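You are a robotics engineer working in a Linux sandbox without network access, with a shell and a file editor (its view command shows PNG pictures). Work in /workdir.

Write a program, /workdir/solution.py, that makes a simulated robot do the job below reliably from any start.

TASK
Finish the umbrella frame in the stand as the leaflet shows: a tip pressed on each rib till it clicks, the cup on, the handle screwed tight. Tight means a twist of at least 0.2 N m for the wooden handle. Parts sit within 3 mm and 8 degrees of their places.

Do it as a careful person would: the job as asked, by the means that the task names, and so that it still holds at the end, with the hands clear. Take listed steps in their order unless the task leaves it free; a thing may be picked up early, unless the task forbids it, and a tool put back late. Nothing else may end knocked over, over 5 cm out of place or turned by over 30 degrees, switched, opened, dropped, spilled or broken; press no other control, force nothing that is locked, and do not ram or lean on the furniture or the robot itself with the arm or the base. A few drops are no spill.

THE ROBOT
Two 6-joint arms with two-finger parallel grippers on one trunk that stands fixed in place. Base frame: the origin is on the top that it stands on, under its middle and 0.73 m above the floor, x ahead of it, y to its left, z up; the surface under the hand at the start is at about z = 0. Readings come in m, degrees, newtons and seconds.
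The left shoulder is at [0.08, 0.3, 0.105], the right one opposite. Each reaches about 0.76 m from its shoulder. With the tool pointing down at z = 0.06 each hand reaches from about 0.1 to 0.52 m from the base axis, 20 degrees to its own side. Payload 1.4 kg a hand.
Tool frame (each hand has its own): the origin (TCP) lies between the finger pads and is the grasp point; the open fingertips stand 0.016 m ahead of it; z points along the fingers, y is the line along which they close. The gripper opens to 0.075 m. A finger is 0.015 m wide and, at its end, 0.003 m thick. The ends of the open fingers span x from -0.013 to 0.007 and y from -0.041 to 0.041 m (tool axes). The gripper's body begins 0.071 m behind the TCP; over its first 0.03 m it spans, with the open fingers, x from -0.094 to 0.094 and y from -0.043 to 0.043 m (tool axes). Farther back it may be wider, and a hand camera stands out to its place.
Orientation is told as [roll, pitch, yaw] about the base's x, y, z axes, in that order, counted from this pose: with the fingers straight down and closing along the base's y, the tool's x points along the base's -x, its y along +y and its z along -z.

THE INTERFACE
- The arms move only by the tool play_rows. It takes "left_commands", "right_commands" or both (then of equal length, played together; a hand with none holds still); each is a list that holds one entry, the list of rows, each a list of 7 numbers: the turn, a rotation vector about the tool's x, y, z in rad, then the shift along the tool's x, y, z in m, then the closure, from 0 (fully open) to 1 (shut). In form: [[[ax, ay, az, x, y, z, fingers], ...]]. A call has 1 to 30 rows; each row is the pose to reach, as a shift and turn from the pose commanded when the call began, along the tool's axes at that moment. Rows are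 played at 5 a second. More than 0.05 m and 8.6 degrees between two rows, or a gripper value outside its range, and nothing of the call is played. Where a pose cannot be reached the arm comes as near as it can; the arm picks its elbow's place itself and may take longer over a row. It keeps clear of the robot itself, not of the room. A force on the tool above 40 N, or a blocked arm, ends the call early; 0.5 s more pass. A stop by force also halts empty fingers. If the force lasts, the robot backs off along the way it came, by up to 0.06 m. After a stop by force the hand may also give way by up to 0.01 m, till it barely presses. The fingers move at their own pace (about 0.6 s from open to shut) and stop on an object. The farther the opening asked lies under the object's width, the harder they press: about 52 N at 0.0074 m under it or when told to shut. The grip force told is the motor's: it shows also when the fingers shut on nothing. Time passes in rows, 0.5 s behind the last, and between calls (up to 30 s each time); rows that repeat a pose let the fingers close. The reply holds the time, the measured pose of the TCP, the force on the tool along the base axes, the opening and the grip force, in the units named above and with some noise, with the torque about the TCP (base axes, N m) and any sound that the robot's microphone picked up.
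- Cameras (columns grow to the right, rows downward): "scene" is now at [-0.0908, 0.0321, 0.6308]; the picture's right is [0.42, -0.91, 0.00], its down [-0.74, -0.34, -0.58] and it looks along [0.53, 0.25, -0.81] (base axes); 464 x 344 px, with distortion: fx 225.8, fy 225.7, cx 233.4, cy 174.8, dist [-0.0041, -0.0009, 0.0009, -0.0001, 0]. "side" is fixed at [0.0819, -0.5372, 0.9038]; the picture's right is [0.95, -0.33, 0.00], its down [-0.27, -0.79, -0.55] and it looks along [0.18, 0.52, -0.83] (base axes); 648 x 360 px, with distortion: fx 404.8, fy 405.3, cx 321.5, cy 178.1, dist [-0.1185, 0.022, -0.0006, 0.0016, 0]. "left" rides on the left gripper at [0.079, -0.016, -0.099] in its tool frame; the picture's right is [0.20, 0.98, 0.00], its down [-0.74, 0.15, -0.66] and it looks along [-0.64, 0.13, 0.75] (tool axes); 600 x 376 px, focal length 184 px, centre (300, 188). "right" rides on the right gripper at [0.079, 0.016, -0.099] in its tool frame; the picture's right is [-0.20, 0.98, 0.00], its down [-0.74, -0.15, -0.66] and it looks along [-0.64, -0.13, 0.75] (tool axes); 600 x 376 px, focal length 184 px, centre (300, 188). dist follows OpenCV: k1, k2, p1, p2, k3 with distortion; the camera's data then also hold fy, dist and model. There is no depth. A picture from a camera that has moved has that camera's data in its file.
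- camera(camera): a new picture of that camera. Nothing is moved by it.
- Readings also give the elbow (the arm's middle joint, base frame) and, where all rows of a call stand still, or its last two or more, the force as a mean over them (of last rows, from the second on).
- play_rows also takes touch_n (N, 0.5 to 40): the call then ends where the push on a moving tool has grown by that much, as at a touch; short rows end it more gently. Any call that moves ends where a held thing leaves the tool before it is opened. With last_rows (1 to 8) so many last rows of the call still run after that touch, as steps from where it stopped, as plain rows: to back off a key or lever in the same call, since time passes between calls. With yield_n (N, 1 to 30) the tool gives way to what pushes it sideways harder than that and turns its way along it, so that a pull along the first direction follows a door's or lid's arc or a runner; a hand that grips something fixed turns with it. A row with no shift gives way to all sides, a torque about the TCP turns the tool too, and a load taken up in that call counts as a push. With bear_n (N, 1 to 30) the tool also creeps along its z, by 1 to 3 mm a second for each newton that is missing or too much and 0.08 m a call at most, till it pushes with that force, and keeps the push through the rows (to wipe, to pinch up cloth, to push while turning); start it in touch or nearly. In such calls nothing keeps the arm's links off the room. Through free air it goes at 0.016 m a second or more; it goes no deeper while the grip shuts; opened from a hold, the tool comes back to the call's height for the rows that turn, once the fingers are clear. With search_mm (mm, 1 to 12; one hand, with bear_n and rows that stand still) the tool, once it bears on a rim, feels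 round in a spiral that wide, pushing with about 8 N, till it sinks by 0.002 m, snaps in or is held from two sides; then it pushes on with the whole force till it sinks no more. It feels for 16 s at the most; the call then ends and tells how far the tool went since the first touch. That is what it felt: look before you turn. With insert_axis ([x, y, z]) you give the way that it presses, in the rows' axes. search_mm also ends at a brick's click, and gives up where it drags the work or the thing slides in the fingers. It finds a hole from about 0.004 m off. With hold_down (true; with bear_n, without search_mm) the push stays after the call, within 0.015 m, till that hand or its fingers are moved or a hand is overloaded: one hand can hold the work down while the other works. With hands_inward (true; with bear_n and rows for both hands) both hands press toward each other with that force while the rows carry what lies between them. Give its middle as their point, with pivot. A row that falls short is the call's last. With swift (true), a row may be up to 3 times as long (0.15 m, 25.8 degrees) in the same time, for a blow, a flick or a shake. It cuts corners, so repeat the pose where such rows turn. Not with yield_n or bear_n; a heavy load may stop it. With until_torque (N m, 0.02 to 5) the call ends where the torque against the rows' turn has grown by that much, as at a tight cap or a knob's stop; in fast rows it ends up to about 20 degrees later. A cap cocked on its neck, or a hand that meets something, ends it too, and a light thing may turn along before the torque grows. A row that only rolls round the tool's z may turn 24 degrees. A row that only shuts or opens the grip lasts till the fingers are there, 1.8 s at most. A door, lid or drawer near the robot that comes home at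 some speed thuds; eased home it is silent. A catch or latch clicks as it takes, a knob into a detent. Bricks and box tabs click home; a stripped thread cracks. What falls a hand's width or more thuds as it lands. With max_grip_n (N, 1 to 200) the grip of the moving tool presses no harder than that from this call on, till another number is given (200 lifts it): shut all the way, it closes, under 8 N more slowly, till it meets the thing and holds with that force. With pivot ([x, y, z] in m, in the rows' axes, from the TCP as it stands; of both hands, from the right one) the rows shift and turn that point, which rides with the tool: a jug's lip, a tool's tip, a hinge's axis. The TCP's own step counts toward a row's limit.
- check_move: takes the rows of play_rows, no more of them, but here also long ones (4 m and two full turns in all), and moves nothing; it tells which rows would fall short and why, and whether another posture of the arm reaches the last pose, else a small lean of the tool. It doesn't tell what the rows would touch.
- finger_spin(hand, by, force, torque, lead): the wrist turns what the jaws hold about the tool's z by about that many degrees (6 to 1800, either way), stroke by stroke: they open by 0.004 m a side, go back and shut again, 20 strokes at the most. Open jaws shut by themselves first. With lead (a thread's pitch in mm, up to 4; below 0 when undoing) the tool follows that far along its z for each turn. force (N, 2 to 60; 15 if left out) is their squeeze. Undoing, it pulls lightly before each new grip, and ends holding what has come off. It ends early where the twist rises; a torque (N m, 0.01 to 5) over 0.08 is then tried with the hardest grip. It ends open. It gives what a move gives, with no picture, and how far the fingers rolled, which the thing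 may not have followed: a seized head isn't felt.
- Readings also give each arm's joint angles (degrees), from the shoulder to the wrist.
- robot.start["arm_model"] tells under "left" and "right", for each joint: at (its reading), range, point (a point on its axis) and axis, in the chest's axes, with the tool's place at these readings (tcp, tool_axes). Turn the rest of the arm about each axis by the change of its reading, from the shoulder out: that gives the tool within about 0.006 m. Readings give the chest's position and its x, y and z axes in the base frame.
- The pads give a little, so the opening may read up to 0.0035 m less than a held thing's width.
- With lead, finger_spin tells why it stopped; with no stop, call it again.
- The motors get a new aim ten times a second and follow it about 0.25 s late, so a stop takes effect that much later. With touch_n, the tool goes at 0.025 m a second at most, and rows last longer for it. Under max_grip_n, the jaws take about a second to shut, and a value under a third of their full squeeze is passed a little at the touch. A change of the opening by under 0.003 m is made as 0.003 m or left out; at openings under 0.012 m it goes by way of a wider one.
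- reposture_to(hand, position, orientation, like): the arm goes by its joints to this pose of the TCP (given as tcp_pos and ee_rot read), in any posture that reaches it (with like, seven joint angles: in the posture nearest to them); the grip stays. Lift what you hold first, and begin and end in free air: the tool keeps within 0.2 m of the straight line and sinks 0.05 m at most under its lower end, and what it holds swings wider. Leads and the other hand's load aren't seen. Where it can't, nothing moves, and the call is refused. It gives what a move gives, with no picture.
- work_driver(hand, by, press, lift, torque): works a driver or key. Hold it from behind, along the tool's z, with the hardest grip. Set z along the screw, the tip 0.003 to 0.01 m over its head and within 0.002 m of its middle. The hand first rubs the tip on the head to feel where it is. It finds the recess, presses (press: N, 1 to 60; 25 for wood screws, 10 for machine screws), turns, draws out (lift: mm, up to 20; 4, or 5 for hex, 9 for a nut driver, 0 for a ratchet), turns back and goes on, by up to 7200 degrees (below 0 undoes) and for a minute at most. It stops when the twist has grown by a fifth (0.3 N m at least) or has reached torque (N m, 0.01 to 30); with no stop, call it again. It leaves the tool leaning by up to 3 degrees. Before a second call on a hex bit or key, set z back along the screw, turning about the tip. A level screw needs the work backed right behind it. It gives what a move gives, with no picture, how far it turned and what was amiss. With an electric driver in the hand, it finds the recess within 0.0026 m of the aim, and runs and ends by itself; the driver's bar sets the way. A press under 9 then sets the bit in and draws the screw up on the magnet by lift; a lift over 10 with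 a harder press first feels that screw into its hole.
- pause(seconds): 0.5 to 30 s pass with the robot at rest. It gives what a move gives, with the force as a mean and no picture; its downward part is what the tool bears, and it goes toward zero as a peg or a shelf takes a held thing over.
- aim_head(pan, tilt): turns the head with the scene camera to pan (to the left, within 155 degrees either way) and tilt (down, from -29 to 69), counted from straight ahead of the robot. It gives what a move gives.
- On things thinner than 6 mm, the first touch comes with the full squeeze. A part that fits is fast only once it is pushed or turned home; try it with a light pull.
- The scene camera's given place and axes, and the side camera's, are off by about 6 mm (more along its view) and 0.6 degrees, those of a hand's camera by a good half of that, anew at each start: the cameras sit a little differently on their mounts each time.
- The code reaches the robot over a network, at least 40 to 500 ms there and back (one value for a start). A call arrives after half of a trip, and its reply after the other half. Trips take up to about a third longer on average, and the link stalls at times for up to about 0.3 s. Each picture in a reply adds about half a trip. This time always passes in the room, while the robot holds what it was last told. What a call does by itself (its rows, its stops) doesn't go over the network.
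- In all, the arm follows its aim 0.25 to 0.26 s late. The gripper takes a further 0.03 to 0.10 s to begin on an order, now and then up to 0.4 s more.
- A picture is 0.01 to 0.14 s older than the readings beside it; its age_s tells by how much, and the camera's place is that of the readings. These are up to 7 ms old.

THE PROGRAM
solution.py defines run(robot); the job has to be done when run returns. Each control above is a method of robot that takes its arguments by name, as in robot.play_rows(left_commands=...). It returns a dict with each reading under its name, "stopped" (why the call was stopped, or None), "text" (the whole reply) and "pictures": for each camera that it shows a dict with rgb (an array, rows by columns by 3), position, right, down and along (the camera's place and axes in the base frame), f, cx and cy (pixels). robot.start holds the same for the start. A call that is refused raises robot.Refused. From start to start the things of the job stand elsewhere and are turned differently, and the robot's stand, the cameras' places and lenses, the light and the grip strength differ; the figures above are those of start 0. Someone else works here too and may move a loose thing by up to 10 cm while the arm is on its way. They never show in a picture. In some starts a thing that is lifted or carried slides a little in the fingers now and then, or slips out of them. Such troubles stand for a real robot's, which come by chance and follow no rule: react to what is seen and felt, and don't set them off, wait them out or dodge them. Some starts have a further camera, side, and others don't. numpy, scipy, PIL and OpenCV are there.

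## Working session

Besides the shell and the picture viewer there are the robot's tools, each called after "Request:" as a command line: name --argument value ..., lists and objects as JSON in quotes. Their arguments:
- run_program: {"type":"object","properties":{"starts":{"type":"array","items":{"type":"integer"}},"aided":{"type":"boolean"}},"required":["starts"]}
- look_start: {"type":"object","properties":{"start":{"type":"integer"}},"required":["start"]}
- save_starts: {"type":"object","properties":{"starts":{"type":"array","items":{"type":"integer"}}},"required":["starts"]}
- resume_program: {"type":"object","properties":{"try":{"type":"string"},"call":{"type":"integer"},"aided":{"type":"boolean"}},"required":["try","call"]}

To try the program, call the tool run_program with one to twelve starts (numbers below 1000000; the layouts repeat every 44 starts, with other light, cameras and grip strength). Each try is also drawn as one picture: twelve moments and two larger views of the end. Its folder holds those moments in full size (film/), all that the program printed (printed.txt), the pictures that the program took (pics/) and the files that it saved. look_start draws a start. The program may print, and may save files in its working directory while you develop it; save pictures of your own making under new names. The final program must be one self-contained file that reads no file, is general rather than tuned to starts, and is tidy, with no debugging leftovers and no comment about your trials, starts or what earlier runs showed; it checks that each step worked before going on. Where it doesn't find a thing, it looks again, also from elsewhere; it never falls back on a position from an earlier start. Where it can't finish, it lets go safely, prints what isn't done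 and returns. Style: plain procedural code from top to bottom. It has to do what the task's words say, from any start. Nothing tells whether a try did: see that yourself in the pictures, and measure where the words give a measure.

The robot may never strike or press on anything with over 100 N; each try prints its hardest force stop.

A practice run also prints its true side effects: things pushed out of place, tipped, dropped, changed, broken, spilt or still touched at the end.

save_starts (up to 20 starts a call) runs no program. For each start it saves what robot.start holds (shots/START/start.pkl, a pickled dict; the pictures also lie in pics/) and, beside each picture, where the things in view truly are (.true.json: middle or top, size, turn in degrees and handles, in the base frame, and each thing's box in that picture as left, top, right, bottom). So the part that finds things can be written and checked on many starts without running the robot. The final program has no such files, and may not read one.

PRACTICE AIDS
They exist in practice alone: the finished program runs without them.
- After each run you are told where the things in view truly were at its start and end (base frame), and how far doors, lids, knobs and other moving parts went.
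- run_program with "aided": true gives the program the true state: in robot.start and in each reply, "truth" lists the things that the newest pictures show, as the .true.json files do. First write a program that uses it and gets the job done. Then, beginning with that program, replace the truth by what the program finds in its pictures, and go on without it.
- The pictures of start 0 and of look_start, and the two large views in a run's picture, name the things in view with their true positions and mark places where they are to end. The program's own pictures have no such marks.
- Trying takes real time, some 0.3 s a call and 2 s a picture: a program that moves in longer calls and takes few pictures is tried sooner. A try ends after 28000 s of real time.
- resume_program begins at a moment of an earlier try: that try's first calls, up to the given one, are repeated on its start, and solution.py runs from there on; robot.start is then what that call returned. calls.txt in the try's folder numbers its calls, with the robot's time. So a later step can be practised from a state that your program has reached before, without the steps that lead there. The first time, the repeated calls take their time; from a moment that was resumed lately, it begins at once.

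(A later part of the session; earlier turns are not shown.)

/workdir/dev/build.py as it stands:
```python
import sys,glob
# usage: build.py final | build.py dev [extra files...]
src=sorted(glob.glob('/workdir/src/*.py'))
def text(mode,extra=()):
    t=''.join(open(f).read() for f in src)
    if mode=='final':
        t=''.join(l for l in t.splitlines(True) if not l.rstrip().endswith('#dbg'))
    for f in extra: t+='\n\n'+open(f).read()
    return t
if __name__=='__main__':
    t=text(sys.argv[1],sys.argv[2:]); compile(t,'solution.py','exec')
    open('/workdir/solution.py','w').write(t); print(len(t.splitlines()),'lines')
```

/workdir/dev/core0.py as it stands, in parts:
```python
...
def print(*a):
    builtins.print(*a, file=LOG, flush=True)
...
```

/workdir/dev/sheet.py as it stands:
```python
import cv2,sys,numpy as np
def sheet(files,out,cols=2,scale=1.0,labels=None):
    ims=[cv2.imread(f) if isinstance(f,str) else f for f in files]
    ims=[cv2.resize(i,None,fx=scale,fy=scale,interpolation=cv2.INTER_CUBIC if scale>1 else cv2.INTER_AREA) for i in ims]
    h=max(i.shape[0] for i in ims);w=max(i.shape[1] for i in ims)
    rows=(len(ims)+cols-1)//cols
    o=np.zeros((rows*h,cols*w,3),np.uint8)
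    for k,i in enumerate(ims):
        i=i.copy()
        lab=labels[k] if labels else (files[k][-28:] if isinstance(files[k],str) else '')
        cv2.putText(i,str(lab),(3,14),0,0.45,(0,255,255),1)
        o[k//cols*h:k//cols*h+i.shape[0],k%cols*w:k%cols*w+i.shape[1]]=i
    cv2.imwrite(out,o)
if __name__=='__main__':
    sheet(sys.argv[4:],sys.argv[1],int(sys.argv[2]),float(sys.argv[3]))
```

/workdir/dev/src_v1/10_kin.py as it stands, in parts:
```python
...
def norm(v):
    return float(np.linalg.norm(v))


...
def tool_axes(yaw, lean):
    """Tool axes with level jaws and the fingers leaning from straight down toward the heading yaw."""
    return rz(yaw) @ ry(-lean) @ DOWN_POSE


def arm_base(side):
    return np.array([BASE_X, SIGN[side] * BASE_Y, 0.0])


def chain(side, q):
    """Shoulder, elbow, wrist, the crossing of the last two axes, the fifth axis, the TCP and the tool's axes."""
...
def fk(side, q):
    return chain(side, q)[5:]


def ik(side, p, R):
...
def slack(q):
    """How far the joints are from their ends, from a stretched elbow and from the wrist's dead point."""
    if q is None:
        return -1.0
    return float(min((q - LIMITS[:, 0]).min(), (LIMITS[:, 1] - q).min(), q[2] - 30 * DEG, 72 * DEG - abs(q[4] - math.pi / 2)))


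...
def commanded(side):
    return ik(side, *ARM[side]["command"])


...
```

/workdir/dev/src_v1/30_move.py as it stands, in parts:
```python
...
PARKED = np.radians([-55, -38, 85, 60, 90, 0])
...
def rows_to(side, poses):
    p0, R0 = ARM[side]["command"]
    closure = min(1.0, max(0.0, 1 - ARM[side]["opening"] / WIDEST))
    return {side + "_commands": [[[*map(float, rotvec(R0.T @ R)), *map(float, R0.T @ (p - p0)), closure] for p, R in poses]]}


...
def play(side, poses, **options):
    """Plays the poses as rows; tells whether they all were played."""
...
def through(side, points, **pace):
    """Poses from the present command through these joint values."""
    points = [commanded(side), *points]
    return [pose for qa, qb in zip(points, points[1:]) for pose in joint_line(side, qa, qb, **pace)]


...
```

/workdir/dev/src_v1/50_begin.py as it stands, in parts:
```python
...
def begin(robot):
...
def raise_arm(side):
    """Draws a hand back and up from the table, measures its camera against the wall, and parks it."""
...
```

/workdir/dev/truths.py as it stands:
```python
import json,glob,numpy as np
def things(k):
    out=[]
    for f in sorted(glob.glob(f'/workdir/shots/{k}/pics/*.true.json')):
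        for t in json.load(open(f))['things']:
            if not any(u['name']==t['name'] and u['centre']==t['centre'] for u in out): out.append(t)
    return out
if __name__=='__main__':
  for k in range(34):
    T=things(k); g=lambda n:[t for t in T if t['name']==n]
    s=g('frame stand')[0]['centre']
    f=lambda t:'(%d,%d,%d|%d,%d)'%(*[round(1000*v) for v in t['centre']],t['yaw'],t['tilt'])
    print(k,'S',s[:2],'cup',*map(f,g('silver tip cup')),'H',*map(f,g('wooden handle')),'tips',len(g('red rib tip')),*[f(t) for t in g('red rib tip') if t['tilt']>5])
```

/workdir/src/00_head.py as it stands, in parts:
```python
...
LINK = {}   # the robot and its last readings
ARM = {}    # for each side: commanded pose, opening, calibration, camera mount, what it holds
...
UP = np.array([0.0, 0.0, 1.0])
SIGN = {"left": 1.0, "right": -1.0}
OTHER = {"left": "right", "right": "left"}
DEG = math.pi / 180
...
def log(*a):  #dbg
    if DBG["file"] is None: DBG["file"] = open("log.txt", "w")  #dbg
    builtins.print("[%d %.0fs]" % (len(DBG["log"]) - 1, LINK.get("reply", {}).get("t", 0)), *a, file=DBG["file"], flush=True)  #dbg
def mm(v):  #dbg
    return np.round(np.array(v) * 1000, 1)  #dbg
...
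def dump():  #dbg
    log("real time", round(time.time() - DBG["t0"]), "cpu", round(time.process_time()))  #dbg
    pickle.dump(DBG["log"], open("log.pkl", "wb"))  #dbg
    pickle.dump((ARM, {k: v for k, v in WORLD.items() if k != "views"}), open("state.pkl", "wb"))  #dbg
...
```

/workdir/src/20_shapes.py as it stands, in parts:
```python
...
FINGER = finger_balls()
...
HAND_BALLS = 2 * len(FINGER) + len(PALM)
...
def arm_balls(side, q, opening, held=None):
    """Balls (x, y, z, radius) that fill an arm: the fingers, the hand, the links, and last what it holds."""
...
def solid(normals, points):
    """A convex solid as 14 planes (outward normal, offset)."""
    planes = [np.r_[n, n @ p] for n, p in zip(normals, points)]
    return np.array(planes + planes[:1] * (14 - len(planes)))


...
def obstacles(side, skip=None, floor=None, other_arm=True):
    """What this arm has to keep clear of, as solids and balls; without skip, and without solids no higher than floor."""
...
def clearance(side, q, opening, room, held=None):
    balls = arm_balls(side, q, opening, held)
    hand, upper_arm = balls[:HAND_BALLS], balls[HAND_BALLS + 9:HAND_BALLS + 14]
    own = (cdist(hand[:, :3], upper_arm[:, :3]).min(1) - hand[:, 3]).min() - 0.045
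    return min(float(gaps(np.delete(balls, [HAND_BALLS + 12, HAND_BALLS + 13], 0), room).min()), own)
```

```bash
cd /workdir && sleep 1; grep " tip " dev/o.txt | cut -c10-170 | head -70
```

```text
0 tip left [542.  29.   5.] err [-2.1 -3.6 -2.8] yaw 172 tilt 84 true -8.0 85 [(0.71, [0.47, 0.39]), (0.67, [0.28, 0.27])] 0.2
0 tip left [447.  70.   5.] err [-0.2 -3.4 -4.4] yaw 143 tilt 83 true -36.0 85 [(0.76, [0.5, 0.23]), (0.71, [0.33, 0.24])] 0.4
0 tip left [425. 144.   5.] err [-3.8  1.7 -0.4] yaw 54 tilt 98 true -114.0 85 [(0.77, [0.51, 0.46]), (0.74, [0.25, 0.24])] 0.3
0 tip right [178. 169.   5.] err [-4.   1.2  7.4] yaw -60 tilt 81 true -145.0 85 [(0.75, [0.19, 0.29]), (0.72, [0.19, 0.16])] 0.3
0 tip left [266. 249.  26.] err [-1.6 -0.8 -4.4] yaw -62 tilt 1 true -90.0 0 [(0.78, [0.6, 0.59]), (0.67, [0.51, 0.08])] 1.1
1 tip left [180. 146.   5.] err [-2.8  1.9  1.7] yaw -116 tilt 83 true -20.0 85 [(0.79, [0.41, 0.34]), (0.75, [0.24, 0.22])] 0.4
1 tip left [346. 181.  17.] err [ 1.3  0.5 -3.5] yaw 65 tilt 96 true -106.0 85 [(0.78, [0.38, 0.28]), (0.74, [0.25, 0.17])] 0.9
1 tip left [265. 198.  26.] err [ 5.1 -1.2 -7. ] yaw 165 tilt 8 true -90.0 0 [(0.68, [0.4, 0.39]), (0.64, [0.11, 0.43])] 0.6
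2 tip left [526.   4.   5.] err [ 0.1 -4.9 -2.3] yaw -9 tilt 86 true 172.0 85 [(0.76, [0.36, 0.39]), (0.75, [0.22, 0.29])] 0.2
2 tip left [415. 114.  17.] err [-0.4  0.1 -2.1] yaw -28 tilt 87 true 150.0 85 [(0.74, [0.27, 0.2]), (0.73, [0.46, 0.34])] 0.9
2 tip left [218. 128.   5.] err [-1.8 -0.8  1. ] yaw -9 tilt 92 true 175.0 85 [(0.76, [0.44, 0.4]), (0.74, [0.26, 0.27])] 0.2
2 tip left [366. 200.  26.] err [ 0.1  0.2 -4.4] yaw 176 tilt 1 true -90.0 0 [(0.8, [0.49, 0.48]), (0.67, [0.13, 0.45])] 0.6
2 tip left [477. 235.  12.] err [-4.4  1.4  0.5] yaw 129 tilt 86 true 90.0 146 [(0.64, [0.43, 0.1]), (0.58, [0.2, 0.22])] 0.3
4 tip left [474.  75.   5.] err [-4.3  1.7  2.3] yaw -169 tilt 80 true 14.0 85 [(0.79, [0.38, 0.38]), (0.74, [0.27, 0.26])] 0.2
4 tip left [140. 138.   5.] err [-4.1 -0.3  0.9] yaw -2 tilt 82 true 175.0 85 [(0.76, [0.55, 0.45]), (0.73, [0.36, 0.29])] 0.2
4 tip left [308. 171.  17.] err [-3.4  1.1  1. ] yaw -142 tilt 106 true 33.0 85 [(0.8, [0.42, 0.12]), (0.77, [0.23, 0.12])] 1.4
4 tip left [316. 199.  26.] err [ 0.7 -0.4 -5.6] yaw -35 tilt 1 true -90.0 0 [(0.78, [0.52, 0.47]), (0.64, [0.11, 0.41])] 1.1
4 tip left [346. 254.   5.] err [ 1.1  0.3 -5.7] yaw 42 tilt 83 true -138.0 85 [(0.75, [0.49, 0.45]), (0.74, [0.22, 0.25])] 0.9
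9 tip left [442.  76.   5.] err [-3.8  0.2  0. ] yaw -73 tilt 90 true 104.0 85 [(0.81, [0.52, 0.44]), (0.8, [0.3, 0.23])] 0.2
9 tip left [222. 106.   5.] err [-0.6 -3.1 -2.7] yaw 171 tilt 85 true 172.0 85 [(0.75, [0.58, 0.48]), (0.71, [0.3, 0.26])] 0.3
9 tip left [400. 150.  17.] err [-3.9  0.1 -2. ] yaw -88 tilt 83 true 93.0 85 [(0.8, [0.49, 0.47]), (0.78, [0.22, 0.23])] 0.8
9 tip left [364. 199.  26.] err [-2.   0.9 -1.3] yaw 172 tilt 1 true -90.0 0 [(0.81, [0.46, 0.57]), (0.64, [0.12, 0.46])] 1.1
9 tip left [402. 243.   5.] err [ 0.7  2.1 -4.9] yaw 93 tilt 85 true 3.0 85 [(0.77, [0.49, 0.42]), (0.75, [0.27, 0.13])] 0.6
12 tip right [330. -68.   5.] err [-2.4  2.5 -0.5] yaw -164 tilt 85 true 17.0 85 [(0.77, [0.29, 0.33]), (0.73, [0.26, 0.24])] 0.3
12 tip right [233. -23.   5.] err [-0.9  2.9  2.7] yaw -76 tilt 85 true 103.0 85 [(0.77, [0.57, 0.4]), (0.73, [0.39, 0.26])] 0.3
12 tip left [422. 113.   5.] err [-2.4  2.1  0.8] yaw 148 tilt 85 true -26.0 85 [(0.73, [0.31, 0.39]), (0.69, [0.32, 0.35])] 0.2
12 tip left [438. 218.  17.] err [-2.7  2.1  0.5] yaw -138 tilt 80 true 0.0 82 [(0.78, [0.46, 0.45]), (0.74, [0.26, 0.28])] 0.3
12 tip left [316. 251.  26.] err [-0.3  0.5 -2.9] yaw -120 tilt 0 true -90.0 0 [(0.79, [0.6, 0.56]), (0.65, [0.13, 0.46])] 0.6
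14 tip left [171.  32.   5.] err [-1.4 -5.   0.7] yaw -43 tilt 87 true 138.0 85 [(0.79, [0.59, 0.49]), (0.77, [0.36, 0.33])] 0.1
14 tip left [560. 165.   5.] err [ 2.8  0.5 -3.1] yaw -152 tilt 85 true 27.0 85 [(0.74, [0.6, 0.5]), (0.7, [0.34, 0.31])] 0.4
14 tip left [365. 201.  26.] err [ 1.9 -1.1 -3.8] yaw -52 tilt 0 true -90.0 0 [(0.82, [0.69, 0.61]), (0.67, [0.16, 0.48])] 0.6
14 tip left [311. 286.   5.] err [ 0.6  0.8 -2.1] yaw -173 tilt 84 true 6.0 85 [(0.73, [0.64, 0.46]), (0.7, [0.37, 0.29])] 0.2
17 tip left [393. 214.   5.] err [-1.   1.7 -0.4] yaw -55 tilt 89 true 125.0 85 [(0.81, [0.47, 0.38]), (0.8, [0.26, 0.26])] 0.2
17 tip left [477. 218.   5.] err [-3.4  2.6  2.5] yaw -84 tilt 100 true 83.0 85 [(0.81, [0.41, 0.28]), (0.8, [0.25, 0.25])] 0.2
17 tip left [523. 277.   5.] err [ 0.7  3.  -0. ] yaw -110 tilt 82 true 74.0 85 [(0.77, [0.42, 0.41]), (0.74, [0.3, 0.21])] 0.2
17 tip left [266. 350.  26.] err [-1.3  2.8 -2.8] yaw -133 tilt 1 true -90.0 0 [(0.82, [0.31, 0.46]), (0.55, [0.06, 0.42])] 0.6
17 tip left [464. 467.   5.] err [-1.5  3.6  0.7] yaw -57 tilt 91 true 119.0 85 [(0.82, [0.46, 0.42]), (0.79, [0.28, 0.19])] 0.1
21 tip left [468.  51.   5.] err [-0.9  5.5  1.8] yaw 56 tilt 83 true -129.0 85 [(0.68, [0.37, 0.42]), (0.66, [0.24, 0.33])] 0.1
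21 tip left [394. 220.  17.] err [-4.6  2.2 -3.1] yaw 34 tilt 89 true -147.0 85 [(0.81, [0.46, 0.48]), (0.77, [0.26, 0.28])] 0.8
21 tip left [317. 250.  26.] err [-3.8  1.5 -0.1] yaw -171 tilt 1 true -90.0 0 [(0.79, [0.4, 0.38]), (0.6, [0.19, 0.26])] 0.6
22 tip left [265. 300.  26.] err [ 0.1 -0.4 -4.8] yaw -84 tilt 0 true -90.0 0 [(0.78, [0.45, 0.46]), (0.65, [0.12, 0.42])] 0.6
22 tip left [471. 345.   5.] err [-0.6  2.1 -3.5] yaw -161 tilt 83 true 19.0 85 [(0.75, [0.39, 0.35]), (0.72, [0.29, 0.22])] 0.1
22 tip left [292. 385.   5.] err [-0.   4.1 -4.2] yaw 30 tilt 85 true -149.0 85 [(0.72, [0.38, 0.45]), (0.71, [0.3, 0.24])] 0.2
22 tip left [391. 400.   5.] err [-1.2  3.6 -3.4] yaw -130 tilt 84 true 50.0 85 [(0.79, [0.39, 0.36]), (0.74, [0.31, 0.21])] 0.2
22 tip left [216. 422.   5.] err [-5.6  3.8 -0.8] yaw 12 tilt 86 true -166.0 85 [(0.79, [0.4, 0.38]), (0.77, [0.21, 0.19])] 0.2
25 tip left [215. 251.  26.] err [-2.8 -0.3 -2.3] yaw 82 tilt 1 true -90.0 0 [(0.8, [0.55, 0.54]), (0.64, [0.52, 0.09])] 1.1
25 tip left [291. 322.   5.] err [-7.2  1.8  1.6] yaw 105 tilt 91 true -71.0 85 [(0.77, [0.42, 0.18]), (0.76, [0.28, 0.22])] 0.4
25 tip left [359. 354.   5.] err [ 0.3  0.7 -5.6] yaw -52 tilt 98 true 119.0 85 [(0.73, [0.42, 0.35]), (0.72, [0.26, 0.21])] 0.1
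28 tip left [446. 118.   5.] err [-3.  -4.1 -1.5] yaw 45 tilt 85 true -136.0 85 [(0.65, [0.15, 0.54]), (0.62, [0.26, 0.32])] 0.1
28 tip left [190. 131.   5.] err [-0.1 -2.5 -0.1] yaw 72 tilt 83 true -112.0 85 [(0.76, [0.25, 0.35]), (0.73, [0.26, 0.24])] 0.1
28 tip left [315. 300.  26.] err [-1.2  0.8 -2.4] yaw -126 tilt 0 true -90.0 0 [(0.8, [0.46, 0.49]), (0.62, [0.13, 0.42])] 0.6
28 tip left [302. 403.   5.] err [-0.   3.1 -4.6] yaw 164 tilt 84 true -15.0 85 [(0.76, [0.52, 0.46]), (0.73, [0.29, 0.25])] 0.2
29 tip left [381.  33.   5.] err [-4.2  1.6 -1.3] yaw -51 tilt 87 true 134.0 85 [(0.73, [0.53, 0.54]), (0.72, [0.28, 0.31])] 0.1
29 tip left [285.  95.   5.] err [-1.8 -1.6  0.9] yaw 97 tilt 65 true -176.0 86 [(0.56, [0.37, 0.16]), (0.55, [0.38, 0.21])] 0.8
29 tip left [438. 191.   5.] err [-1.5  0.3 -5.7] yaw -15 tilt 85 true 164.0 85 [(0.71, [0.34, 0.45]), (0.7, [0.31, 0.27])] 0.1
29 tip left [267. 199.  26.] err [-1.7 -0.2 -5.5] yaw -46 tilt 1 true -90.0 0 [(0.78, [0.47, 0.54]), (0.67, [0.13, 0.48])] 1.3
29 tip left [311. 246.   5.] err [-4.5  1.4 -2. ] yaw 73 tilt 90 true 80.0 85 [(0.77, [0.28, 0.4]), (0.75, [0.31, 0.22])] 0.8
32 tip right [227. -73.   5.] err [-2.1  4.   0.4] yaw -49 tilt 84 true 130.0 85 [(0.76, [0.37, 0.31]), (0.75, [0.32, 0.24])] 0.3
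32 tip right [181. -66.   5.] err [-0.2  6.4  0.3] yaw -63 tilt 87 true 115.0 85 [(0.76, [0.56, 0.11]), (0.73, [0.31, 0.17])] 0.2
32 tip right [244. -18.   5.] err [-1.1  4.3  2.2] yaw -75 tilt 86 true 103.0 85 [(0.8, [0.49, 0.36]), (0.79, [0.31, 0.25])] 0.3
32 tip left [66. 43.  5.] err [-2.8 -1.8  3.8] yaw -18 tilt 85 true 159.0 85 [(0.68, [0.25, 0.38]), (0.67, [0.27, 0.24])] 0.1
32 tip left [365. 200.  26.] err [ 0.3 -0.1 -3.6] yaw 162 tilt 1 true -90.0 0 [(0.8, [0.39, 0.35]), (0.64, [0.14, 0.33])] 0.6
```

```bash
cd /workdir && grep -h -A3 CHECK runs/019_start25/log.txt runs/019_start22/log.txt | head -14 | cut -c1-600; cat dev/body.py | grep -n "def " ; sed -n '/def finger_hides/,/^def /p' dev/body.py; sed -n '/def see_tip/,$p' dev/core0.py
```

```text
[47 53s]    CHECK left hand would fall short: row 28 (row 28: the arm would meet the robot's body; short by 0.021 m and 323.0 degrees; another posture of the arm reaches the last pose)
[48 53s]    CHECK left hand would fall short: row 24 (row 24: the arm would meet the robot's body; short by 0.022 m and 330.0 degrees; another posture of the arm reaches the last pose)
[49 53s]    CHECK left hand would fall short: row 25 (row 25: the arm would meet the robot's body; short by 0.026 m and 340.0 degrees; another posture of the arm reaches the last pose)
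[50 53s]    CHECK left hand would fall short: row 25 (row 25: the arm would meet the robot's body; short by 0.023 m and 332.0 degrees; another posture of the arm reaches the last pose)
[50 53s] part tip [28.1 84.1  5. ] left False cpu 1.12 [ 60.5 372.9 349.4]
[51 53s]    CHECK left hand would fall short: row 26 (row 26: the arm would meet the robot's body; short by 0.029 m and 342.0 degrees; another posture of the arm reaches the last pose)
[52 53s]    CHECK left hand would fall short: row 26 (row 26: the arm would meet the robot's body; short by 0.025 m and 346.0 degrees; another posture of the arm reaches the last pose)
[53 53s]    CHECK left hand would fall short: row 26 (row 26: the arm would meet the robot's body; short by 0.026 m and 343.0 degrees; another posture of the arm reaches the last pose)
[54 53s]    CHECK left hand would fall short: row 28 (row 28: the arm would meet the robot's body; short by 0.007 m and 352.0 degrees; another posture of the arm reaches the last pose)
[54 53s] part tip [28.1 84.1  5. ] left False cpu 0.51 [115.1 361.2 374.1]
[55 53s]    CHECK left hand would fall short: row 26 (row 26: the arm would meet the robot's body; short by 0.017 m and 310.0 degrees; another posture of the arm reaches the last pose)
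[56 53s]    CHECK left hand would fall short: row 25 (row 25: the arm would meet the robot's body; short by 0.018 m and 313.0 degrees; another posture of the arm reaches the last pose)
[57 53s]    CHECK left hand would fall short: row 24 (row 24: joint 4 at its end (1 is at the shoulder); short by 0.013 m and 233.0 degrees; another posture of the arm reaches the last pose)
[58 53s]    CHECK left hand would fall short: row 24 (row 24: the arm would meet the robot's body; short by 0.015 m and 293.0 degrees; another posture of the arm reaches the last pose)
4:def outline(eye, base, axis, shape):
29:def fit_body(views, base, axis, shape, info_p, sig_axis, sigmas, about=0.0, hidden=None):
61:def finger_hides(p, R, width):
63:    def hidden(eye, pts):
def finger_hides(p, R, width):
    """A test of which points the fingers of a tool at this pose hide from an eye."""
    def hidden(eye, pts):
        e, X = R.T @ (eye - p), (pts - p) @ R
        hid = np.zeros(len(pts), bool)
        for y in (-width / 2 - 0.002, width / 2 + 0.002, -width / 2 - 0.006, width / 2 + 0.006):
            t = (y - e[1]) / (X[:, 1] - e[1] + 1e-9)
            x, z = e[0] + t * (X[:, 0] - e[0]), e[2] + t * (X[:, 2] - e[2])
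            hid |= (t > 0) & (t < 1) & (x < 0.008) & (z < 0.018) & (x > -0.015 - (0.016 - z) * 0.9)
        return hid
    return hidden
def see_tip(side, held):
    v, (p, R) = locate(side, "held", learn=False)
    w, _ = locate(OTHER[side], "observe", learn=False)
    B, A, s = fit_body([v, w], p + R @ held[0], R @ held[1], TIP, np.eye(3) / 0.003 ** 2, 0.1, (3, 2, 1.5, 1, 1), hidden=finger_hides(p, R, S["r"][side + "_grip_width"]))
    pm, Rm = tool(side)
    held = Rm.T @ (B - pm), Rm.T @ A
    print("   tip base", np.round(B * 1000, 2), "axis", np.round(A, 3), np.round(s, 2), "in tool", np.round(held[0] * 1000, 2), np.round(held[1], 3))
    return held
def upright(R, axis):
    a = R @ axis
    v = np.cross(a, UP)
    return rot(unit(v) * math.atan2(np.linalg.norm(v), a @ UP)) @ R
def report(side, held, rib, tag=""):
    p, R = tool(side); r = S["r"]
    print("  ", tag, "base-rib", np.round((p + R @ held[0] - rib) * 1000, 2), "F", r.get(side + "_mean force", r[side + "_wrist_force"]), "w", r[side + "_grip_width"], "lead", np.round((ARM[side]["cmd"][0] - read_pose(r, side)[0]) * 1000, 1), [l for l in r["text"].split("\n") if not l.startswith(("left", "right", "chest", "head", "t:"))])

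def sync(side, p, R):
    q = np.degrees(ik(side, p, R))
    r = S["robot"].reposture_to(hand=side, position=[*map(float, p)], orientation=[*map(float, Rotation.from_matrix(R @ DOWN_POSE.T).as_euler("xyz", degrees=True))], like=[*map(float, np.insert(q, 2, 0))])
    ARM[side]["cmd"] = (p, R)
    return note("play", r)

STIFF = np.array([80.0, 80, 80, 10, 10, 10])
def jac(side, q, point=np.zeros(3)):
    p, R = fk(side, q)
    J = np.zeros((6, 6))
    for i, d in enumerate(np.eye(6) * 1e-6):
        p2, R2 = fk(side, q + d)
        J[:, i] = np.r_[p2 + R2 @ point - p - R @ point, rotvec(R2 @ R.T)] / 1e-6
    return J
def lead_for(side, q, force, point):
    return jac(side, q + ARM[side]["cal"][:6], point)[:3].T @ force / STIFF
def qplay(side, q, hold=1, turn=4, step=0.015, **kw):
    P = jline(side, ik(side, *ARM[side]["cmd"]), q, step, turn)
    return play(side, P + P[-1:] * hold, **kw)
```

```bash
cd /workdir && cat > dev/x2.py <<'E'
import re
def first_fail(side, qs):
    r = LINK["robot"].check_move(**rows_to(side, [fk(side, q) for q in qs]))
    m = re.search(r"\(row (\d+): ([^;]*);", r["text"])
    return (int(m.group(1)) - 1, m.group(2)) if m else (None, r["text"][:80] if "fall short" in r["text"] else None)

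def run(robot):
    begin(robot)
    for side in SIGN:
        raise_arm(side)
    rng = np.random.default_rng(int(abs(robot.start["left_tcp_pos"][0]) * 1e4))
    out = []
    for side, mode in (("left", "body"), ("right", "body"), ("left", "arm")):
        if mode == "arm":
            q = ik("right", np.array([0.3 + rng.normal() * 0.03, -0.08, 0.22]), tool_axes((60 + rng.normal() * 25) * DEG, 55 * DEG))
            play("right", through("right", [q, q]))
        n = 0
        while n < 110:
            if mode == "body":
                p = np.array([rng.uniform(-0.02, 0.32), SIGN[side] * rng.uniform(-0.2, 0.42), rng.choice([0.02, 0.2, rng.uniform(0, 0.3)])])
            else:
                p = np.array([rng.uniform(0.15, 0.4), rng.uniform(-0.2, 0.05), rng.uniform(0.1, 0.3)])
            lean = rng.uniform(-30, 40) if p[2] < 0.1 else rng.uniform(20, 130)
            q = ik(side, p, tool_axes(rng.uniform(-math.pi, math.pi), lean * DEG))
            if slack(q) < 0.03 or clearance(side, q, 0.075, (np.array([solid([UP], [-UP])]), obstacles(side)[1])) > 0.05 and norm((p - arm_base(side))[:2]) > 0.15: continue
            n += 1
            q0 = commanded(side)
            qs = list(np.linspace(q0, q, 21)[1:])
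            try:
                k, why = first_fail(side, qs)
                if k is not None and k > 0:
                    fine = list(np.linspace(qs[k - 1], qs[k], 11)[1:])
                    j, why2 = first_fail(side, qs[:k] + fine)
                    out.append((side, mode, "edge", (qs[:k] + fine)[j] if j is not None else qs[k], why2 or why, commanded(OTHER[side])))
                    qs = qs[:k]
                out += [(side, mode, "free", x, why if k is None else None, commanded(OTHER[side])) for x in qs[8:]]
            except robot.Refused as e:
                log("refused", e)
    pickle.dump(out, open("probe.pkl", "wb"))
E
python3 dev/build.py dev dev/x2.py
```

```text
1186 lines
```

Request:
run_program --starts '[0,1,2,3]'

```text
start 0: the program ran to its end; ended at 99 s after 525 calls; force stops 0; side effects: none; picture: runs/020_start0/film.png
truly, at the start (base frame, m): silver tip cup middle [0.191, -0.096, 0.008], turned 77.0 degrees; red rib tip middle [0.421, 0.145, 0.005], turned -114.0 degrees; red rib tip middle [0.174, 0.17, 0.005], turned -145.0 degrees; red rib tip middle [0.262, 0.25, 0.026], turned -90.0 degrees; red rib tip middle [0.312, 0.25, 0.026], turned -90.0 degrees; red rib tip middle [0.312, 0.19, 0.026], turned -90.0 degrees; red rib tip middle [0.538, 0.03, 0.005], turned -8.0 degrees; red rib tip middle [0.443, 0.071, 0.005], turned -36.0 degrees; wooden handle middle [0.405, 0.025, 0.015], turned 144.0 degrees; tipping leaflet middle [0.517, -0.251, 0.133], turned -85.0 degrees; tip board middle [0.287, 0.22, 0.01], turned -90.0 degrees; handle board middle [0.279, -0.149, 0.012], turned -94.0 degrees; frame stand middle [0.287, 0.02, 0.105], turned -90.0 degrees
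truly, at the end (base frame, m): silver tip cup middle [0.191, -0.096, 0.008], turned 77.0 degrees; red rib tip middle [0.421, 0.145, 0.005], turned -114.0 degrees; red rib tip middle [0.174, 0.17, 0.005], turned -145.0 degrees; red rib tip middle [0.262, 0.25, 0.026], turned -90.0 degrees; red rib tip middle [0.312, 0.25, 0.026], turned -90.0 degrees; red rib tip middle [0.538, 0.03, 0.005], turned -8.0 degrees; red rib tip middle [0.443, 0.071, 0.005], turned -36.0 degrees; wooden handle middle [0.405, 0.025, 0.015], turned 144.0 degrees; frame stand middle [0.287, 0.02, 0.105], turned -90.0 degrees; handle board middle [0.279, -0.149, 0.012], turned -94.0 degrees; tipping leaflet middle [0.517, -0.251, 0.133], turned -85.0 degrees; tip board middle [0.287, 0.22, 0.01], turned -90.0 degrees

start 1: the program ran to its end; ended at 258 s after 519 calls; force stops 0; side effects: none; picture: runs/020_start1/film.png
truly, at the start (base frame, m): silver tip cup middle [0.114, -0.053, 0.008], turned 147.0 degrees; red rib tip middle [0.343, 0.183, 0.017], turned -106.0 degrees; red rib tip middle [0.111, 0.075, 0.005], turned 59.0 degrees; red rib tip middle [0.262, 0.2, 0.026], turned -90.0 degrees; red rib tip middle [0.262, 0.14, 0.026], turned -90.0 degrees; red rib tip middle [0.312, 0.2, 0.026], turned -90.0 degrees; red rib tip middle [0.312, 0.14, 0.026], turned -90.0 degrees; red rib tip middle [0.108, 0.273, 0.005], turned 89.0 degrees; red rib tip middle [0.177, 0.148, 0.005], turned -20.0 degrees; wooden handle middle [0.18, -0.128, 0.015], turned 14.0 degrees; tipping leaflet middle [0.503, -0.289, 0.133], turned -92.0 degrees; handle board middle [0.297, -0.234, 0.012], turned -90.0 degrees; tip board middle [0.287, 0.17, 0.01], turned -90.0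 degrees; frame stand middle [0.287, -0.03, 0.105], turned -90.0 degrees
truly, at the end (base frame, m): silver tip cup middle [0.114, -0.053, 0.008], turned 147.0 degrees; red rib tip middle [0.111, 0.075, 0.005], turned 59.0 degrees; red rib tip middle [0.262, 0.2, 0.026], turned -90.0 degrees; red rib tip middle [0.262, 0.14, 0.026], turned -90.0 degrees; red rib tip middle [0.312, 0.2, 0.026], turned -90.0 degrees; red rib tip middle [0.312, 0.14, 0.026], turned -90.0 degrees; red rib tip middle [0.108, 0.273, 0.005], turned 89.0 degrees; red rib tip middle [0.177, 0.148, 0.005], turned -20.0 degrees; wooden handle middle [0.18, -0.128, 0.015], turned 14.0 degrees; frame stand middle [0.287, -0.03, 0.105], turned -90.0 degrees; handle board middle [0.297, -0.234, 0.012], turned -90.0 degrees; tipping leaflet middle [0.503, -0.289, 0.133], turned -92.0 degrees; tip board middle [0.287, 0.17, 0.01], turned -90.0 degrees

start 2: the program ran to its end; ended at 63 s after 538 calls; force stops 0; side effects: none; picture: runs/020_start2/film.png
truly, at the start (base frame, m): silver tip cup middle [0.25, 0.073, 0.008], turned -88.0 degrees; red rib tip middle [0.473, 0.235, 0.012], turned 90.0 degrees; red rib tip middle [0.522, 0.004, 0.005], turned 172.0 degrees; red rib tip middle [0.362, 0.2, 0.026], turned -90.0 degrees; red rib tip middle [0.362, 0.14, 0.026], turned -90.0 degrees; red rib tip middle [0.412, 0.2, 0.026], turned -90.0 degrees; red rib tip middle [0.412, 0.14, 0.026], turned -90.0 degrees; red rib tip middle [0.411, 0.114, 0.017], turned 150.0 degrees; red rib tip middle [0.214, 0.128, 0.005], turned 175.0 degrees; wooden handle middle [0.466, -0.227, 0.024], turned -49.0 degrees; handle board middle [0.383, -0.218, 0.012], turned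 -101.0 degrees; tip board middle [0.387, 0.17, 0.01], turned -90.0 degrees; tipping leaflet middle [0.618, -0.314, 0.133], turned -89.0 degrees; frame stand middle [0.387, -0.03, 0.105], turned -90.0 degrees
truly, at the end (base frame, m): silver tip cup middle [0.25, 0.073, 0.008], turned -88.0 degrees; red rib tip middle [0.473, 0.235, 0.012], turned 90.0 degrees; red rib tip middle [0.522, 0.004, 0.005], turned 172.0 degrees; red rib tip middle [0.362, 0.2, 0.026], turned -90.0 degrees; red rib tip middle [0.362, 0.14, 0.026], turned -90.0 degrees; red rib tip middle [0.412, 0.2, 0.026], turned -90.0 degrees; red rib tip middle [0.412, 0.14, 0.026], turned -90.0 degrees; red rib tip middle [0.411, 0.114, 0.017], turned 150.0 degrees; red rib tip middle [0.214, 0.128, 0.005], turned 175.0 degrees; wooden handle middle [0.466, -0.227, 0.024], turned -49.0 degrees; frame stand middle [0.387, -0.03, 0.105], turned -90.0 degrees; handle board middle [0.383, -0.218, 0.012], turned -101.0 degrees; tip board middle [0.387, 0.17, 0.01], turned -90.0 degrees; tipping leaflet middle [0.618, -0.314, 0.133], turned -89.0 degrees

start 3: the program ran to its end; ended at 87 s after 536 calls; force stops 0; side effects: none; picture: runs/020_start3/film.png
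truly, at the start (base frame, m): silver tip cup middle [0.272, -0.12, 0.008], turned -99.0 degrees; red rib tip middle [0.433, 0.142, 0.005], turned -36.0 degrees; red rib tip middle [0.233, 0.08, 0.005], turned -54.0 degrees; red rib tip middle [0.362, 0.1, 0.026], turned -90.0 degrees; red rib tip middle [0.362, 0.04, 0.026], turned -90.0 degrees; red rib tip middle [0.412, 0.1, 0.026], turned -90.0 degrees; red rib tip middle [0.412, 0.04, 0.026], turned -90.0 degrees; red rib tip middle [0.376, -0.211, 0.005], turned 130.0 degrees; red rib tip middle [0.556, -0.096, 0.005], turned 157.0 degrees; wooden handle middle [0.456, -0.288, 0.015], turned -50.0 degrees; handle board middle [0.372, -0.333, 0.012], turned -100.0 degrees; frame stand middle [0.387, -0.13, 0.105], turned -90.0 degrees; tipping leaflet middle [0.616, -0.39, 0.133], turned -86.0 degrees; tip board middle [0.387, 0.07, 0.01], turned -90.0 degrees
truly, at the end (base frame, m): silver tip cup middle [0.272, -0.12, 0.008], turned -99.0 degrees; red rib tip middle [0.433, 0.142, 0.005], turned -36.0 degrees; red rib tip middle [0.233, 0.08, 0.005], turned -54.0 degrees; red rib tip middle [0.362, 0.1, 0.026], turned -90.0 degrees; red rib tip middle [0.362, 0.04, 0.026], turned -90.0 degrees; red rib tip middle [0.412, 0.1, 0.026], turned -90.0 degrees; red rib tip middle [0.412, 0.04, 0.026], turned -90.0 degrees; red rib tip middle [0.376, -0.211, 0.005], turned 130.0 degrees; red rib tip middle [0.556, -0.096, 0.005], turned 157.0 degrees; wooden handle middle [0.456, -0.288, 0.015], turned -50.0 degrees; frame stand middle [0.387, -0.13, 0.105], turned -90.0 degrees; tip board middle [0.387, 0.07, 0.01], turned -90.0 degrees; handle board middle [0.372, -0.333, 0.012], turned -100.0 degrees
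```

```bash
cd /workdir && cat > dev/v3.py <<'E'
exec(open('/workdir/dev/lib.py').read())
from collections import Counter
P=[]
for k in range(4): P+=pickle.load(open(f'runs/020_start{k}/probe.pkl','rb'))
for s in SIGN: ARM[s]=dict(cal=np.zeros(12))
print(Counter((m,t,w) for s,m,t,q,w,o in P))
names=['f']*(2*len(FINGER))+['palm']*9+['body']*3+['brk']*5+['cam']*2+['m5','w']+['fore%d'%i for i in range(6)]+['up%d'%i for i in range(6)]
names=np.array(names)
rows=[]
for s,m,t,q,w,o in P:
    if t=='edge' and 'body' in w:
        b=arm_balls(s,q,0.075); tr=np.array([(-0.005 - 0.2 * z, 0.0, z, 0.05) for z in np.arange(0.0, 0.66, 0.02)])
        d=cdist(b[:,:3],tr[:,:3]).min(1)-b[:,3]-0.05; i=d.argmin()
        dr=np.array([[*arm_base(s)[:2],z] for z in np.arange(0,0.11,0.01)]); d2=(cdist(b[:,:3],dr).min(1)-b[:,3]-0.04)[:HAND_BALLS+3]; j=d2.argmin()
        rows.append((d[i],names[i],b[i,:3],d2[j],names[j],b[j,:3],s))
rows.sort(key=lambda r:-min(r[0],r[3]))
for r in rows[:25]+rows[25::12]: print(r[6],'trunk %.0f %s %s | base %.0f %s %s'%(r[0]*1e3,r[1],mm(r[2]).round(),r[3]*1e3,r[4],mm(r[5]).round()))
E
python3 dev/v3.py
```

```text
Counter({('body', 'free', None): 8711, ('arm', 'free', None): 4908, ('body', 'edge', "the arm would meet the robot's body"): 462, ('arm', 'edge', 'the arm would meet the other arm'): 153, ('body', 'edge', 'joint 4 at its end (1 is at the shoulder)'): 67, ('body', 'edge', 'the arm would meet the other arm'): 60, ('arm', 'edge', 'joint 4 at its end (1 is at the shoulder)'): 7, ('body', 'edge', 'joint 4, 6 at its end (1 is at the shoulder)'): 3, ('body', 'edge', 'joint 1 at its end (1 is at the shoulder)'): 1, ('body', 'edge', 'joint 6 at its end (1 is at the shoulder)'): 1})
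right trunk 103 up0 [124. -88. 276.] | base 384 f [111. 133. 106.]
left trunk 102 f [115. -88. 104.] | base 281 cam [211.  -3. 114.]
left trunk 101 f [123.  43. 160.] | base 174 cam [240. 155. 109.]
right trunk 93 up0 [125. -71. 254.] | base 359 f [129. 106.  95.]
right trunk 112 palm [  93. -124.  170.] | base 90 f [ 130. -179.  126.]
right trunk 89 fore4 [114. -39. 340.] | base 379 f [141. 123.  98.]
right trunk 82 f [112.   4. 149.] | base 203 cam [ 236. -111.  138.]
right trunk 81 f [ 74. 106.   7.] | base 346 f [102.  96.  72.]
right trunk 81 f [113.  -8. 134.] | base 191 cam [ 236. -124.  118.]
left trunk 81 fore3 [110.  -3. 336.] | base 361 f [ 102. -110.  110.]
right trunk 99 palm [  62. -130.  188.] | base 77 f [  94. -181.  136.]
right trunk 77 up0 [100. -78. 270.] | base 374 cam [ 33. 130. 129.]
right trunk 76 m5 [101. -69. 280.] | base 80 f [  90. -181.  143.]
right trunk 74 fore4 [ 99. -36. 339.] | base 317 cam [136.  67. 111.]
right trunk 111 palm [  93. -118.  188.] | base 73 f [ 115. -196.  143.]
right trunk 103 f [  62. -136.  137.] | base 73 cam [ 180. -249.   91.]
left trunk 71 up0 [ 94.  77. 271.] | base 315 cam [142. -64. 112.]
left trunk 70 f [ 86. -72. 110.] | base 245 cam [206.  40. 152.]
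right trunk 70 f [ 84.  24. 162.] | base 191 cam [178. -83. 128.]
right trunk 69 f [ 90. -51. 143.] | base 147 cam [ 213. -165.  121.]
right trunk 131 palm [ 101. -146.  150.] | base 69 f [ 127. -199.   97.]
right trunk 67 fore4 [ 94. -28. 332.] | base 308 cam [114.  62. 120.]
right trunk 66 cam [ 78.  81. 132.] | base 322 cam [ 93.  77. 132.]
left trunk 66 fore4 [ 94.  26. 331.] | base 393 f [ 129. -140.  116.]
right trunk 65 f [ 82.  66. 119.] | base 241 cam [183. -28. 105.]
right trunk 104 palm [  80. -132.  124.] | base 65 f [ 112. -195.   89.]
left trunk 57 f [ 59. -80. 132.] | base 242 cam [182.  34. 162.]
right trunk 96 palm [  76. -110.  207.] | base 52 f [  75. -209.  150.]
right trunk 165 up0 [  13. -248.  353.] | base 46 cam [  85. -324.  198.]
left trunk 233 up5 [ 62. 320. 105.] | base 43 cam [105. 369. 158.]
right trunk 133 cam [  88. -160.  157.] | base 39 f [ 124. -238.   56.]
right trunk 83 up0 [  26. -157.  309.] | base 35 f [ 103. -375.   96.]
right trunk 83 cam [   6. -146.  148.] | base 33 f [  98. -225.  108.]
right trunk 110 up0 [ -24. -203.  323.] | base 31 f [ 108. -368.   92.]
right trunk 62 cam [ 69. -82. 146.] | base 30 f [ 118. -242.   88.]
left trunk 150 cam [ 55. 198. 161.] | base 30 f [137. 271.  94.]
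right trunk 140 up0 [ -76. -238.  308.] | base 29 f [ 137. -324.  112.]
left trunk 178 palm [108. 207. 100.] | base 29 f [123. 250.  85.]
left trunk 141 up0 [ 58. 202. 341.] | base 28 cam [ 63. 345. 174.]
right trunk 218 up5 [  80. -298.  105.] | base 27 cam [ 128. -312.  150.]
left trunk 27 f [ 17. -32. 306.] | base 225 cam [136.  82. 264.]
left trunk 36 fore5 [-27. 127. 327.] | base 26 f [ 92. 356. 139.]
right trunk 25 cam [ 37. -56. 170.] | base 70 f [  92. -182.   50.]
left trunk 41 up0 [-19. 133. 272.] | base 23 f [ 53. 367. 134.]
right trunk 61 f [ 49. -89. 158.] | base 22 cam [  80. -256.  164.]
right trunk 170 up0 [ 107. -202.  336.] | base 20 cam [  75. -333.  169.]
left trunk 19 m5 [ -2. 100. 290.] | base 37 cam [ 81. 246. 176.]
right trunk 18 f [64. 12. 57.] | base 196 cam [157. -75. 169.]
left trunk 140 fore5 [-152.  220.  285.] | base 16 cam [ 37. 357. 140.]
left trunk 12 f [ 48. -20.  44.] | base 189 cam [ 38.  63. 168.]
right trunk 11 f [ 56. -23.  46.] | base 120 cam [  51. -131.  154.]
right trunk 91 fore5 [ -81. -189.  338.] | base 9 cam [  88. -289.  160.]
right trunk 6 f [ 24. -38. 138.] | base 113 cam [ 146. -154.  114.]
right trunk 4 f [39. 27. 88.] | base 191 cam [103. -58. 140.]
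right trunk 1 cam [-64.  58. 107.] | base 276 f [48. 28. 75.]
right trunk -5 f [ 21. -19. 143.] | base 87 cam [  32. -159.  122.]
right trunk -9 cam [ 30.  21. 106.] | base 256 f [144.  -3.  78.]
left trunk -15 f [ 10.  16. 151.] | base 64 fore0 [ 51. 200. 214.]
left trunk -21 f [ -6. -12. 206.] | base 178 cam [ 61.  70. 154.]
right trunk -27 cam [  8.  -4. 146.] | base 119 f [ 109. -136.   84.]
right trunk -31 cam [-15. -32. 138.] | base 186 f [ 96. -65.  82.]
left trunk -35 palm [-17.   9. 212.] | base 123 fore0 [ -6. 171. 253.]
```

```bash
cd /workdir && cat > dev/v4.py <<'E'
exec(open('/workdir/dev/lib.py').read())
P=[]
for k in range(4): P+=pickle.load(open(f'runs/020_start{k}/probe.pkl','rb'))
for s in SIGN: ARM[s]=dict(cal=np.zeros(12))
def pts(s,q):
    sh,el,wr,cr,f,tcp,R=chain(s,q); t=np.linspace(0,1,14)[:,None]
    L=lambda a,b:a+t*(b-a)
    return dict(upper=L(sh+0.45*(el-sh),el),fore=L(el,wr),wrist=L(wr,cr),h1=L(cr,cr+R[:,2]*0.09),h2=L(cr+R[:,2]*0.09,cr+R[:,2]*0.166),t=L(cr,tcp),tcp=tcp[None])
t=np.linspace(0,1,50)[:,None]; L=lambda a,b:np.array(a)+t*(np.array(b)-a)
B=dict(low=L([0,0,0],[0,0,0.105]),neck=L([0,0,0.105],[0,0,0.5]),neck2=L([0,0,0.105],[-0.1,0,0.6]),bar=L([0.08,-0.25,0.105],[0.08,0.25,0.105]),bar0=L([0.0,-0.25,0.105],[0.0,0.25,0.105]))
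free=[(s,q) for s,m,t_,q,w,o in P if t_=='free' and m=='body'][::2]; edge=[(s,q) for s,m,t_,q,w,o in P if t_=='edge' and 'body' in w]
def feats(s,q):
    A=pts(s,q); return [cdist(a,b).min() for a in A.values() for b in B.values()]
N=[(a,b) for a in pts('left',PARKED) for b in B]
Ff=np.array([feats(*x) for x in free]); Fe=np.array([feats(*x) for x in edge])
lo=np.percentile(Ff,0.1,axis=0)
for n,l,c in zip(N,lo,(Fe<lo+0.004).sum(0)): print(n,round(l*1e3),c,end=' | ')
un=~(Fe<lo+0.004).any(1); print('\nunexplained',un.sum(),len(un))
for i in np.nonzero(un)[0][::8]:
    s,q=edge[i]; c=chain(s,q); print(s,'tcp',mm(c[5]).round(),'cross',mm(c[3]).round(),'elbow',mm(c[1]).round(),np.degrees(q).round())
E
python3 dev/v4.py
```

```text
('upper', 'low') 183 2 | ('upper', 'neck') 118 7 | ('upper', 'neck2') 128 2 | ('upper', 'bar') 60 3 | ('upper', 'bar0') 42 0 | ('fore', 'low') 155 3 | ('fore', 'neck') 56 10 | ('fore', 'neck2') 94 11 | ('fore', 'bar') 114 2 | ('fore', 'bar0') 128 3 | ('wrist', 'low') 130 19 | ('wrist', 'neck') 48 11 | ('wrist', 'neck2') 80 13 | ('wrist', 'bar') 74 12 | ('wrist', 'bar0') 111 21 | ('h1', 'low') 99 30 | ('h1', 'neck') 40 16 | ('h1', 'neck2') 74 21 | ('h1', 'bar') 12 21 | ('h1', 'bar0') 54 11 | ('h2', 'low') 83 16 | ('h2', 'neck') 47 15 | ('h2', 'neck2') 73 22 | ('h2', 'bar') 5 33 | ('h2', 'bar0') 27 10 | ('t', 'low') 89 41 | ('t', 'neck') 40 17 | ('t', 'neck2') 62 17 | ('t', 'bar') 7 43 | ('t', 'bar0') 27 12 | ('tcp', 'low') 89 38 | ('tcp', 'neck') 53 9 | ('tcp', 'neck2') 71 12 | ('tcp', 'bar') 18 11 | ('tcp', 'bar0') 46 11 | 
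unexplained 302 462
left tcp [ 88. 197. 126.] cross [ 82. 210. 297.] elbow [ 20. 467. 287.] [ 76. -46. 132.  75.  91.  -2.]
left tcp [193. 240.  50.] cross [240. 216. 214.] elbow [ 25. 316. 362.] [ 25. -13. 134.  62.  90.  -1.]
left tcp [ 27. 432.  79.] cross [  2. 399. 246.] elbow [138. 166. 303.] [-120.  -41.  142.   66.   90.   57.]
left tcp [138. 204.  90.] cross [126. 227. 260.] elbow [-55. 427. 286.] [ 48. -47. 140.  69. 100.  55.]
left tcp [194. 422. 125.] cross [137. 381. 282.] elbow [-62. 171. 280.] [-46. -49. 138.  53.  80. -20.]
right tcp [  87. -205.   48.] cross [ 133. -162.  208.] elbow [  22. -370.  349.] [ 62. -22. 142.  66.  86.  10.]
right tcp [111.  91.  43.] cross [105.  78. 214.] elbow [  74. -185.  351.] [ 83.  21.  97.  45. 101.  40.]
right tcp [ 191. -341.   48.] cross [ 163. -383.  213.] elbow [ -37. -222.  326.] [-39. -33. 146.  61.  86.  61.]
right tcp [ 174. -372.   64.] cross [ 222. -335.  225.] elbow [ -21. -283.  348.] [-12. -23. 138.  64. 100. -22.]
right tcp [ 178. -359.   71.] cross [ 179. -321.  239.] elbow [ -84. -275.  310.] [-10. -39. 143.  65.  92. -49.]
left tcp [147. 437.  66.] cross [141. 432. 238.] elbow [ -2. 199. 329.] [-58. -32. 140.  54.  91.   7.]
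left tcp [153. 346. 148.] cross [ 91. 315. 306.] elbow [-135.  203.  219.] [-26. -64. 133.  73.  90.  -0.]
left tcp [ 79. -39. 223.] cross [104.   9. 386.] elbow [ 64. 276. 369.] [ 81.   1.  83.  70.  69. -41.]
left tcp [177. 402.  34.] cross [176. 368. 203.] elbow [-38. 243. 333.] [ -30.  -30.  147.   62.   86. -109.]
left tcp [174. 251.  18.] cross [211. 252. 186.] elbow [-17. 324. 349.] [ 18. -22. 147.  53.  90.  17.]
right tcp [ 200. -403.   91.] cross [ 128. -385.  247.] elbow [ -53. -159.  276.] [-51. -49. 146.  52.  65. -42.]
right tcp [ 166. -392.   57.] cross [ 225. -375.  218.] elbow [   5. -275.  356.] [-24. -18. 136.  63.  99. -20.]
right tcp [ -43. -360.   79.] cross [  -3. -406.  240.] elbow [ 130. -182.  317.] [-121.  -37.  141.   69.  102.  -31.]
right tcp [ 165. -358.   39.] cross [ 221. -323.  198.] elbow [ -10. -290.  353.] [ -8. -20. 143.  62.  97. -29.]
right tcp [ 148. -192.   72.] cross [ 166. -250.  234.] elbow [ -75. -363.  307.] [ 25. -40. 144.  65.  82.  60.]
left tcp [136. 389.  53.] cross [136. 449. 214.] elbow [ 27. 236. 352.] [-63. -20. 139.  65.  84.  13.]
left tcp [ 51. 463. 123.] cross [ 57. 398. 282.] elbow [ 66. 112. 268.] [-92. -52. 139.  56.  93.   7.]
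left tcp [203. 253.  50.] cross [173. 326. 203.] elbow [-80. 268. 313.] [-13. -38. 150.  61.  78.  81.]
left tcp [88. 33. 46.] cross [ 95.  34. 217.] elbow [ 62. 288. 369.] [ 83.  -2. 124.  44.  94.  24.]
left tcp [ 130. -174.   43.] cross [ 128. -160.  214.] elbow [ 88. 112. 307.] [82. 40. 69. 51. 89. -2.]
right tcp [ 110. -170.   59.] cross [ 118. -192.  229.] elbow [  -8. -426.  312.] [ 62. -38. 144.  63.  98.  68.]
right tcp [ 169. -381.   54.] cross [ 144. -375.  224.] elbow [ -59. -194.  298.] [-42. -43. 147.  60.  73. -57.]
right tcp [ 154. -435.   62.] cross [ 154. -440.  234.] elbow [   6. -219.  341.] [-56. -26. 138.  55.  90.   4.]
right tcp [122. 174.  37.] cross [120. 177. 209.] elbow [ 86. -90. 286.] [ 83.  47.  58.  62.  87. -15.]
right tcp [ 38. 127. 207.] cross [133.  -8. 255.] elbow [  60. -300.  368.] [ 76.  -4. 134. -38.  41.  -1.]
left tcp [193. 291.  45.] cross [180. 292. 217.] elbow [-88. 310. 309.] [  4. -39. 148.  59. 102.  55.]
left tcp [163. 263. 122.] cross [118. 276. 288.] elbow [-123.  376.  254.] [ 22. -56. 136.  76.  80. -55.]
left tcp [156.  81.  82.] cross [ 80.  79. 236.] elbow [ 57. 338. 362.] [ 85. -13. 129.  53. 104. -56.]
left tcp [ 54. 133.  34.] cross [134. 149. 186.] elbow [ 31. 359. 355.] [ 64. -19. 145.  55.  76.  65.]
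right tcp [ 165. -132.   80.] cross [ 152. -158.  250.] elbow [   6. -384.  340.] [ 57. -27. 135.  58.  75. -73.]
right tcp [ 184. -238.   98.] cross [ 184. -223.  270.] elbow [ -43. -364.  328.] [ 32. -32. 133.  67.  92.  -7.]
right tcp [  20. -409.   69.] cross [  -4. -433.  237.] elbow [ 107. -202.  336.] [-116.  -29.  139.   67.   88.    8.]
right tcp [ 140. -418.   29.] cross [ 147. -398.  200.] elbow [ -15. -215.  333.] [ -49.  -30.  148.   63.   82. -105.]
```

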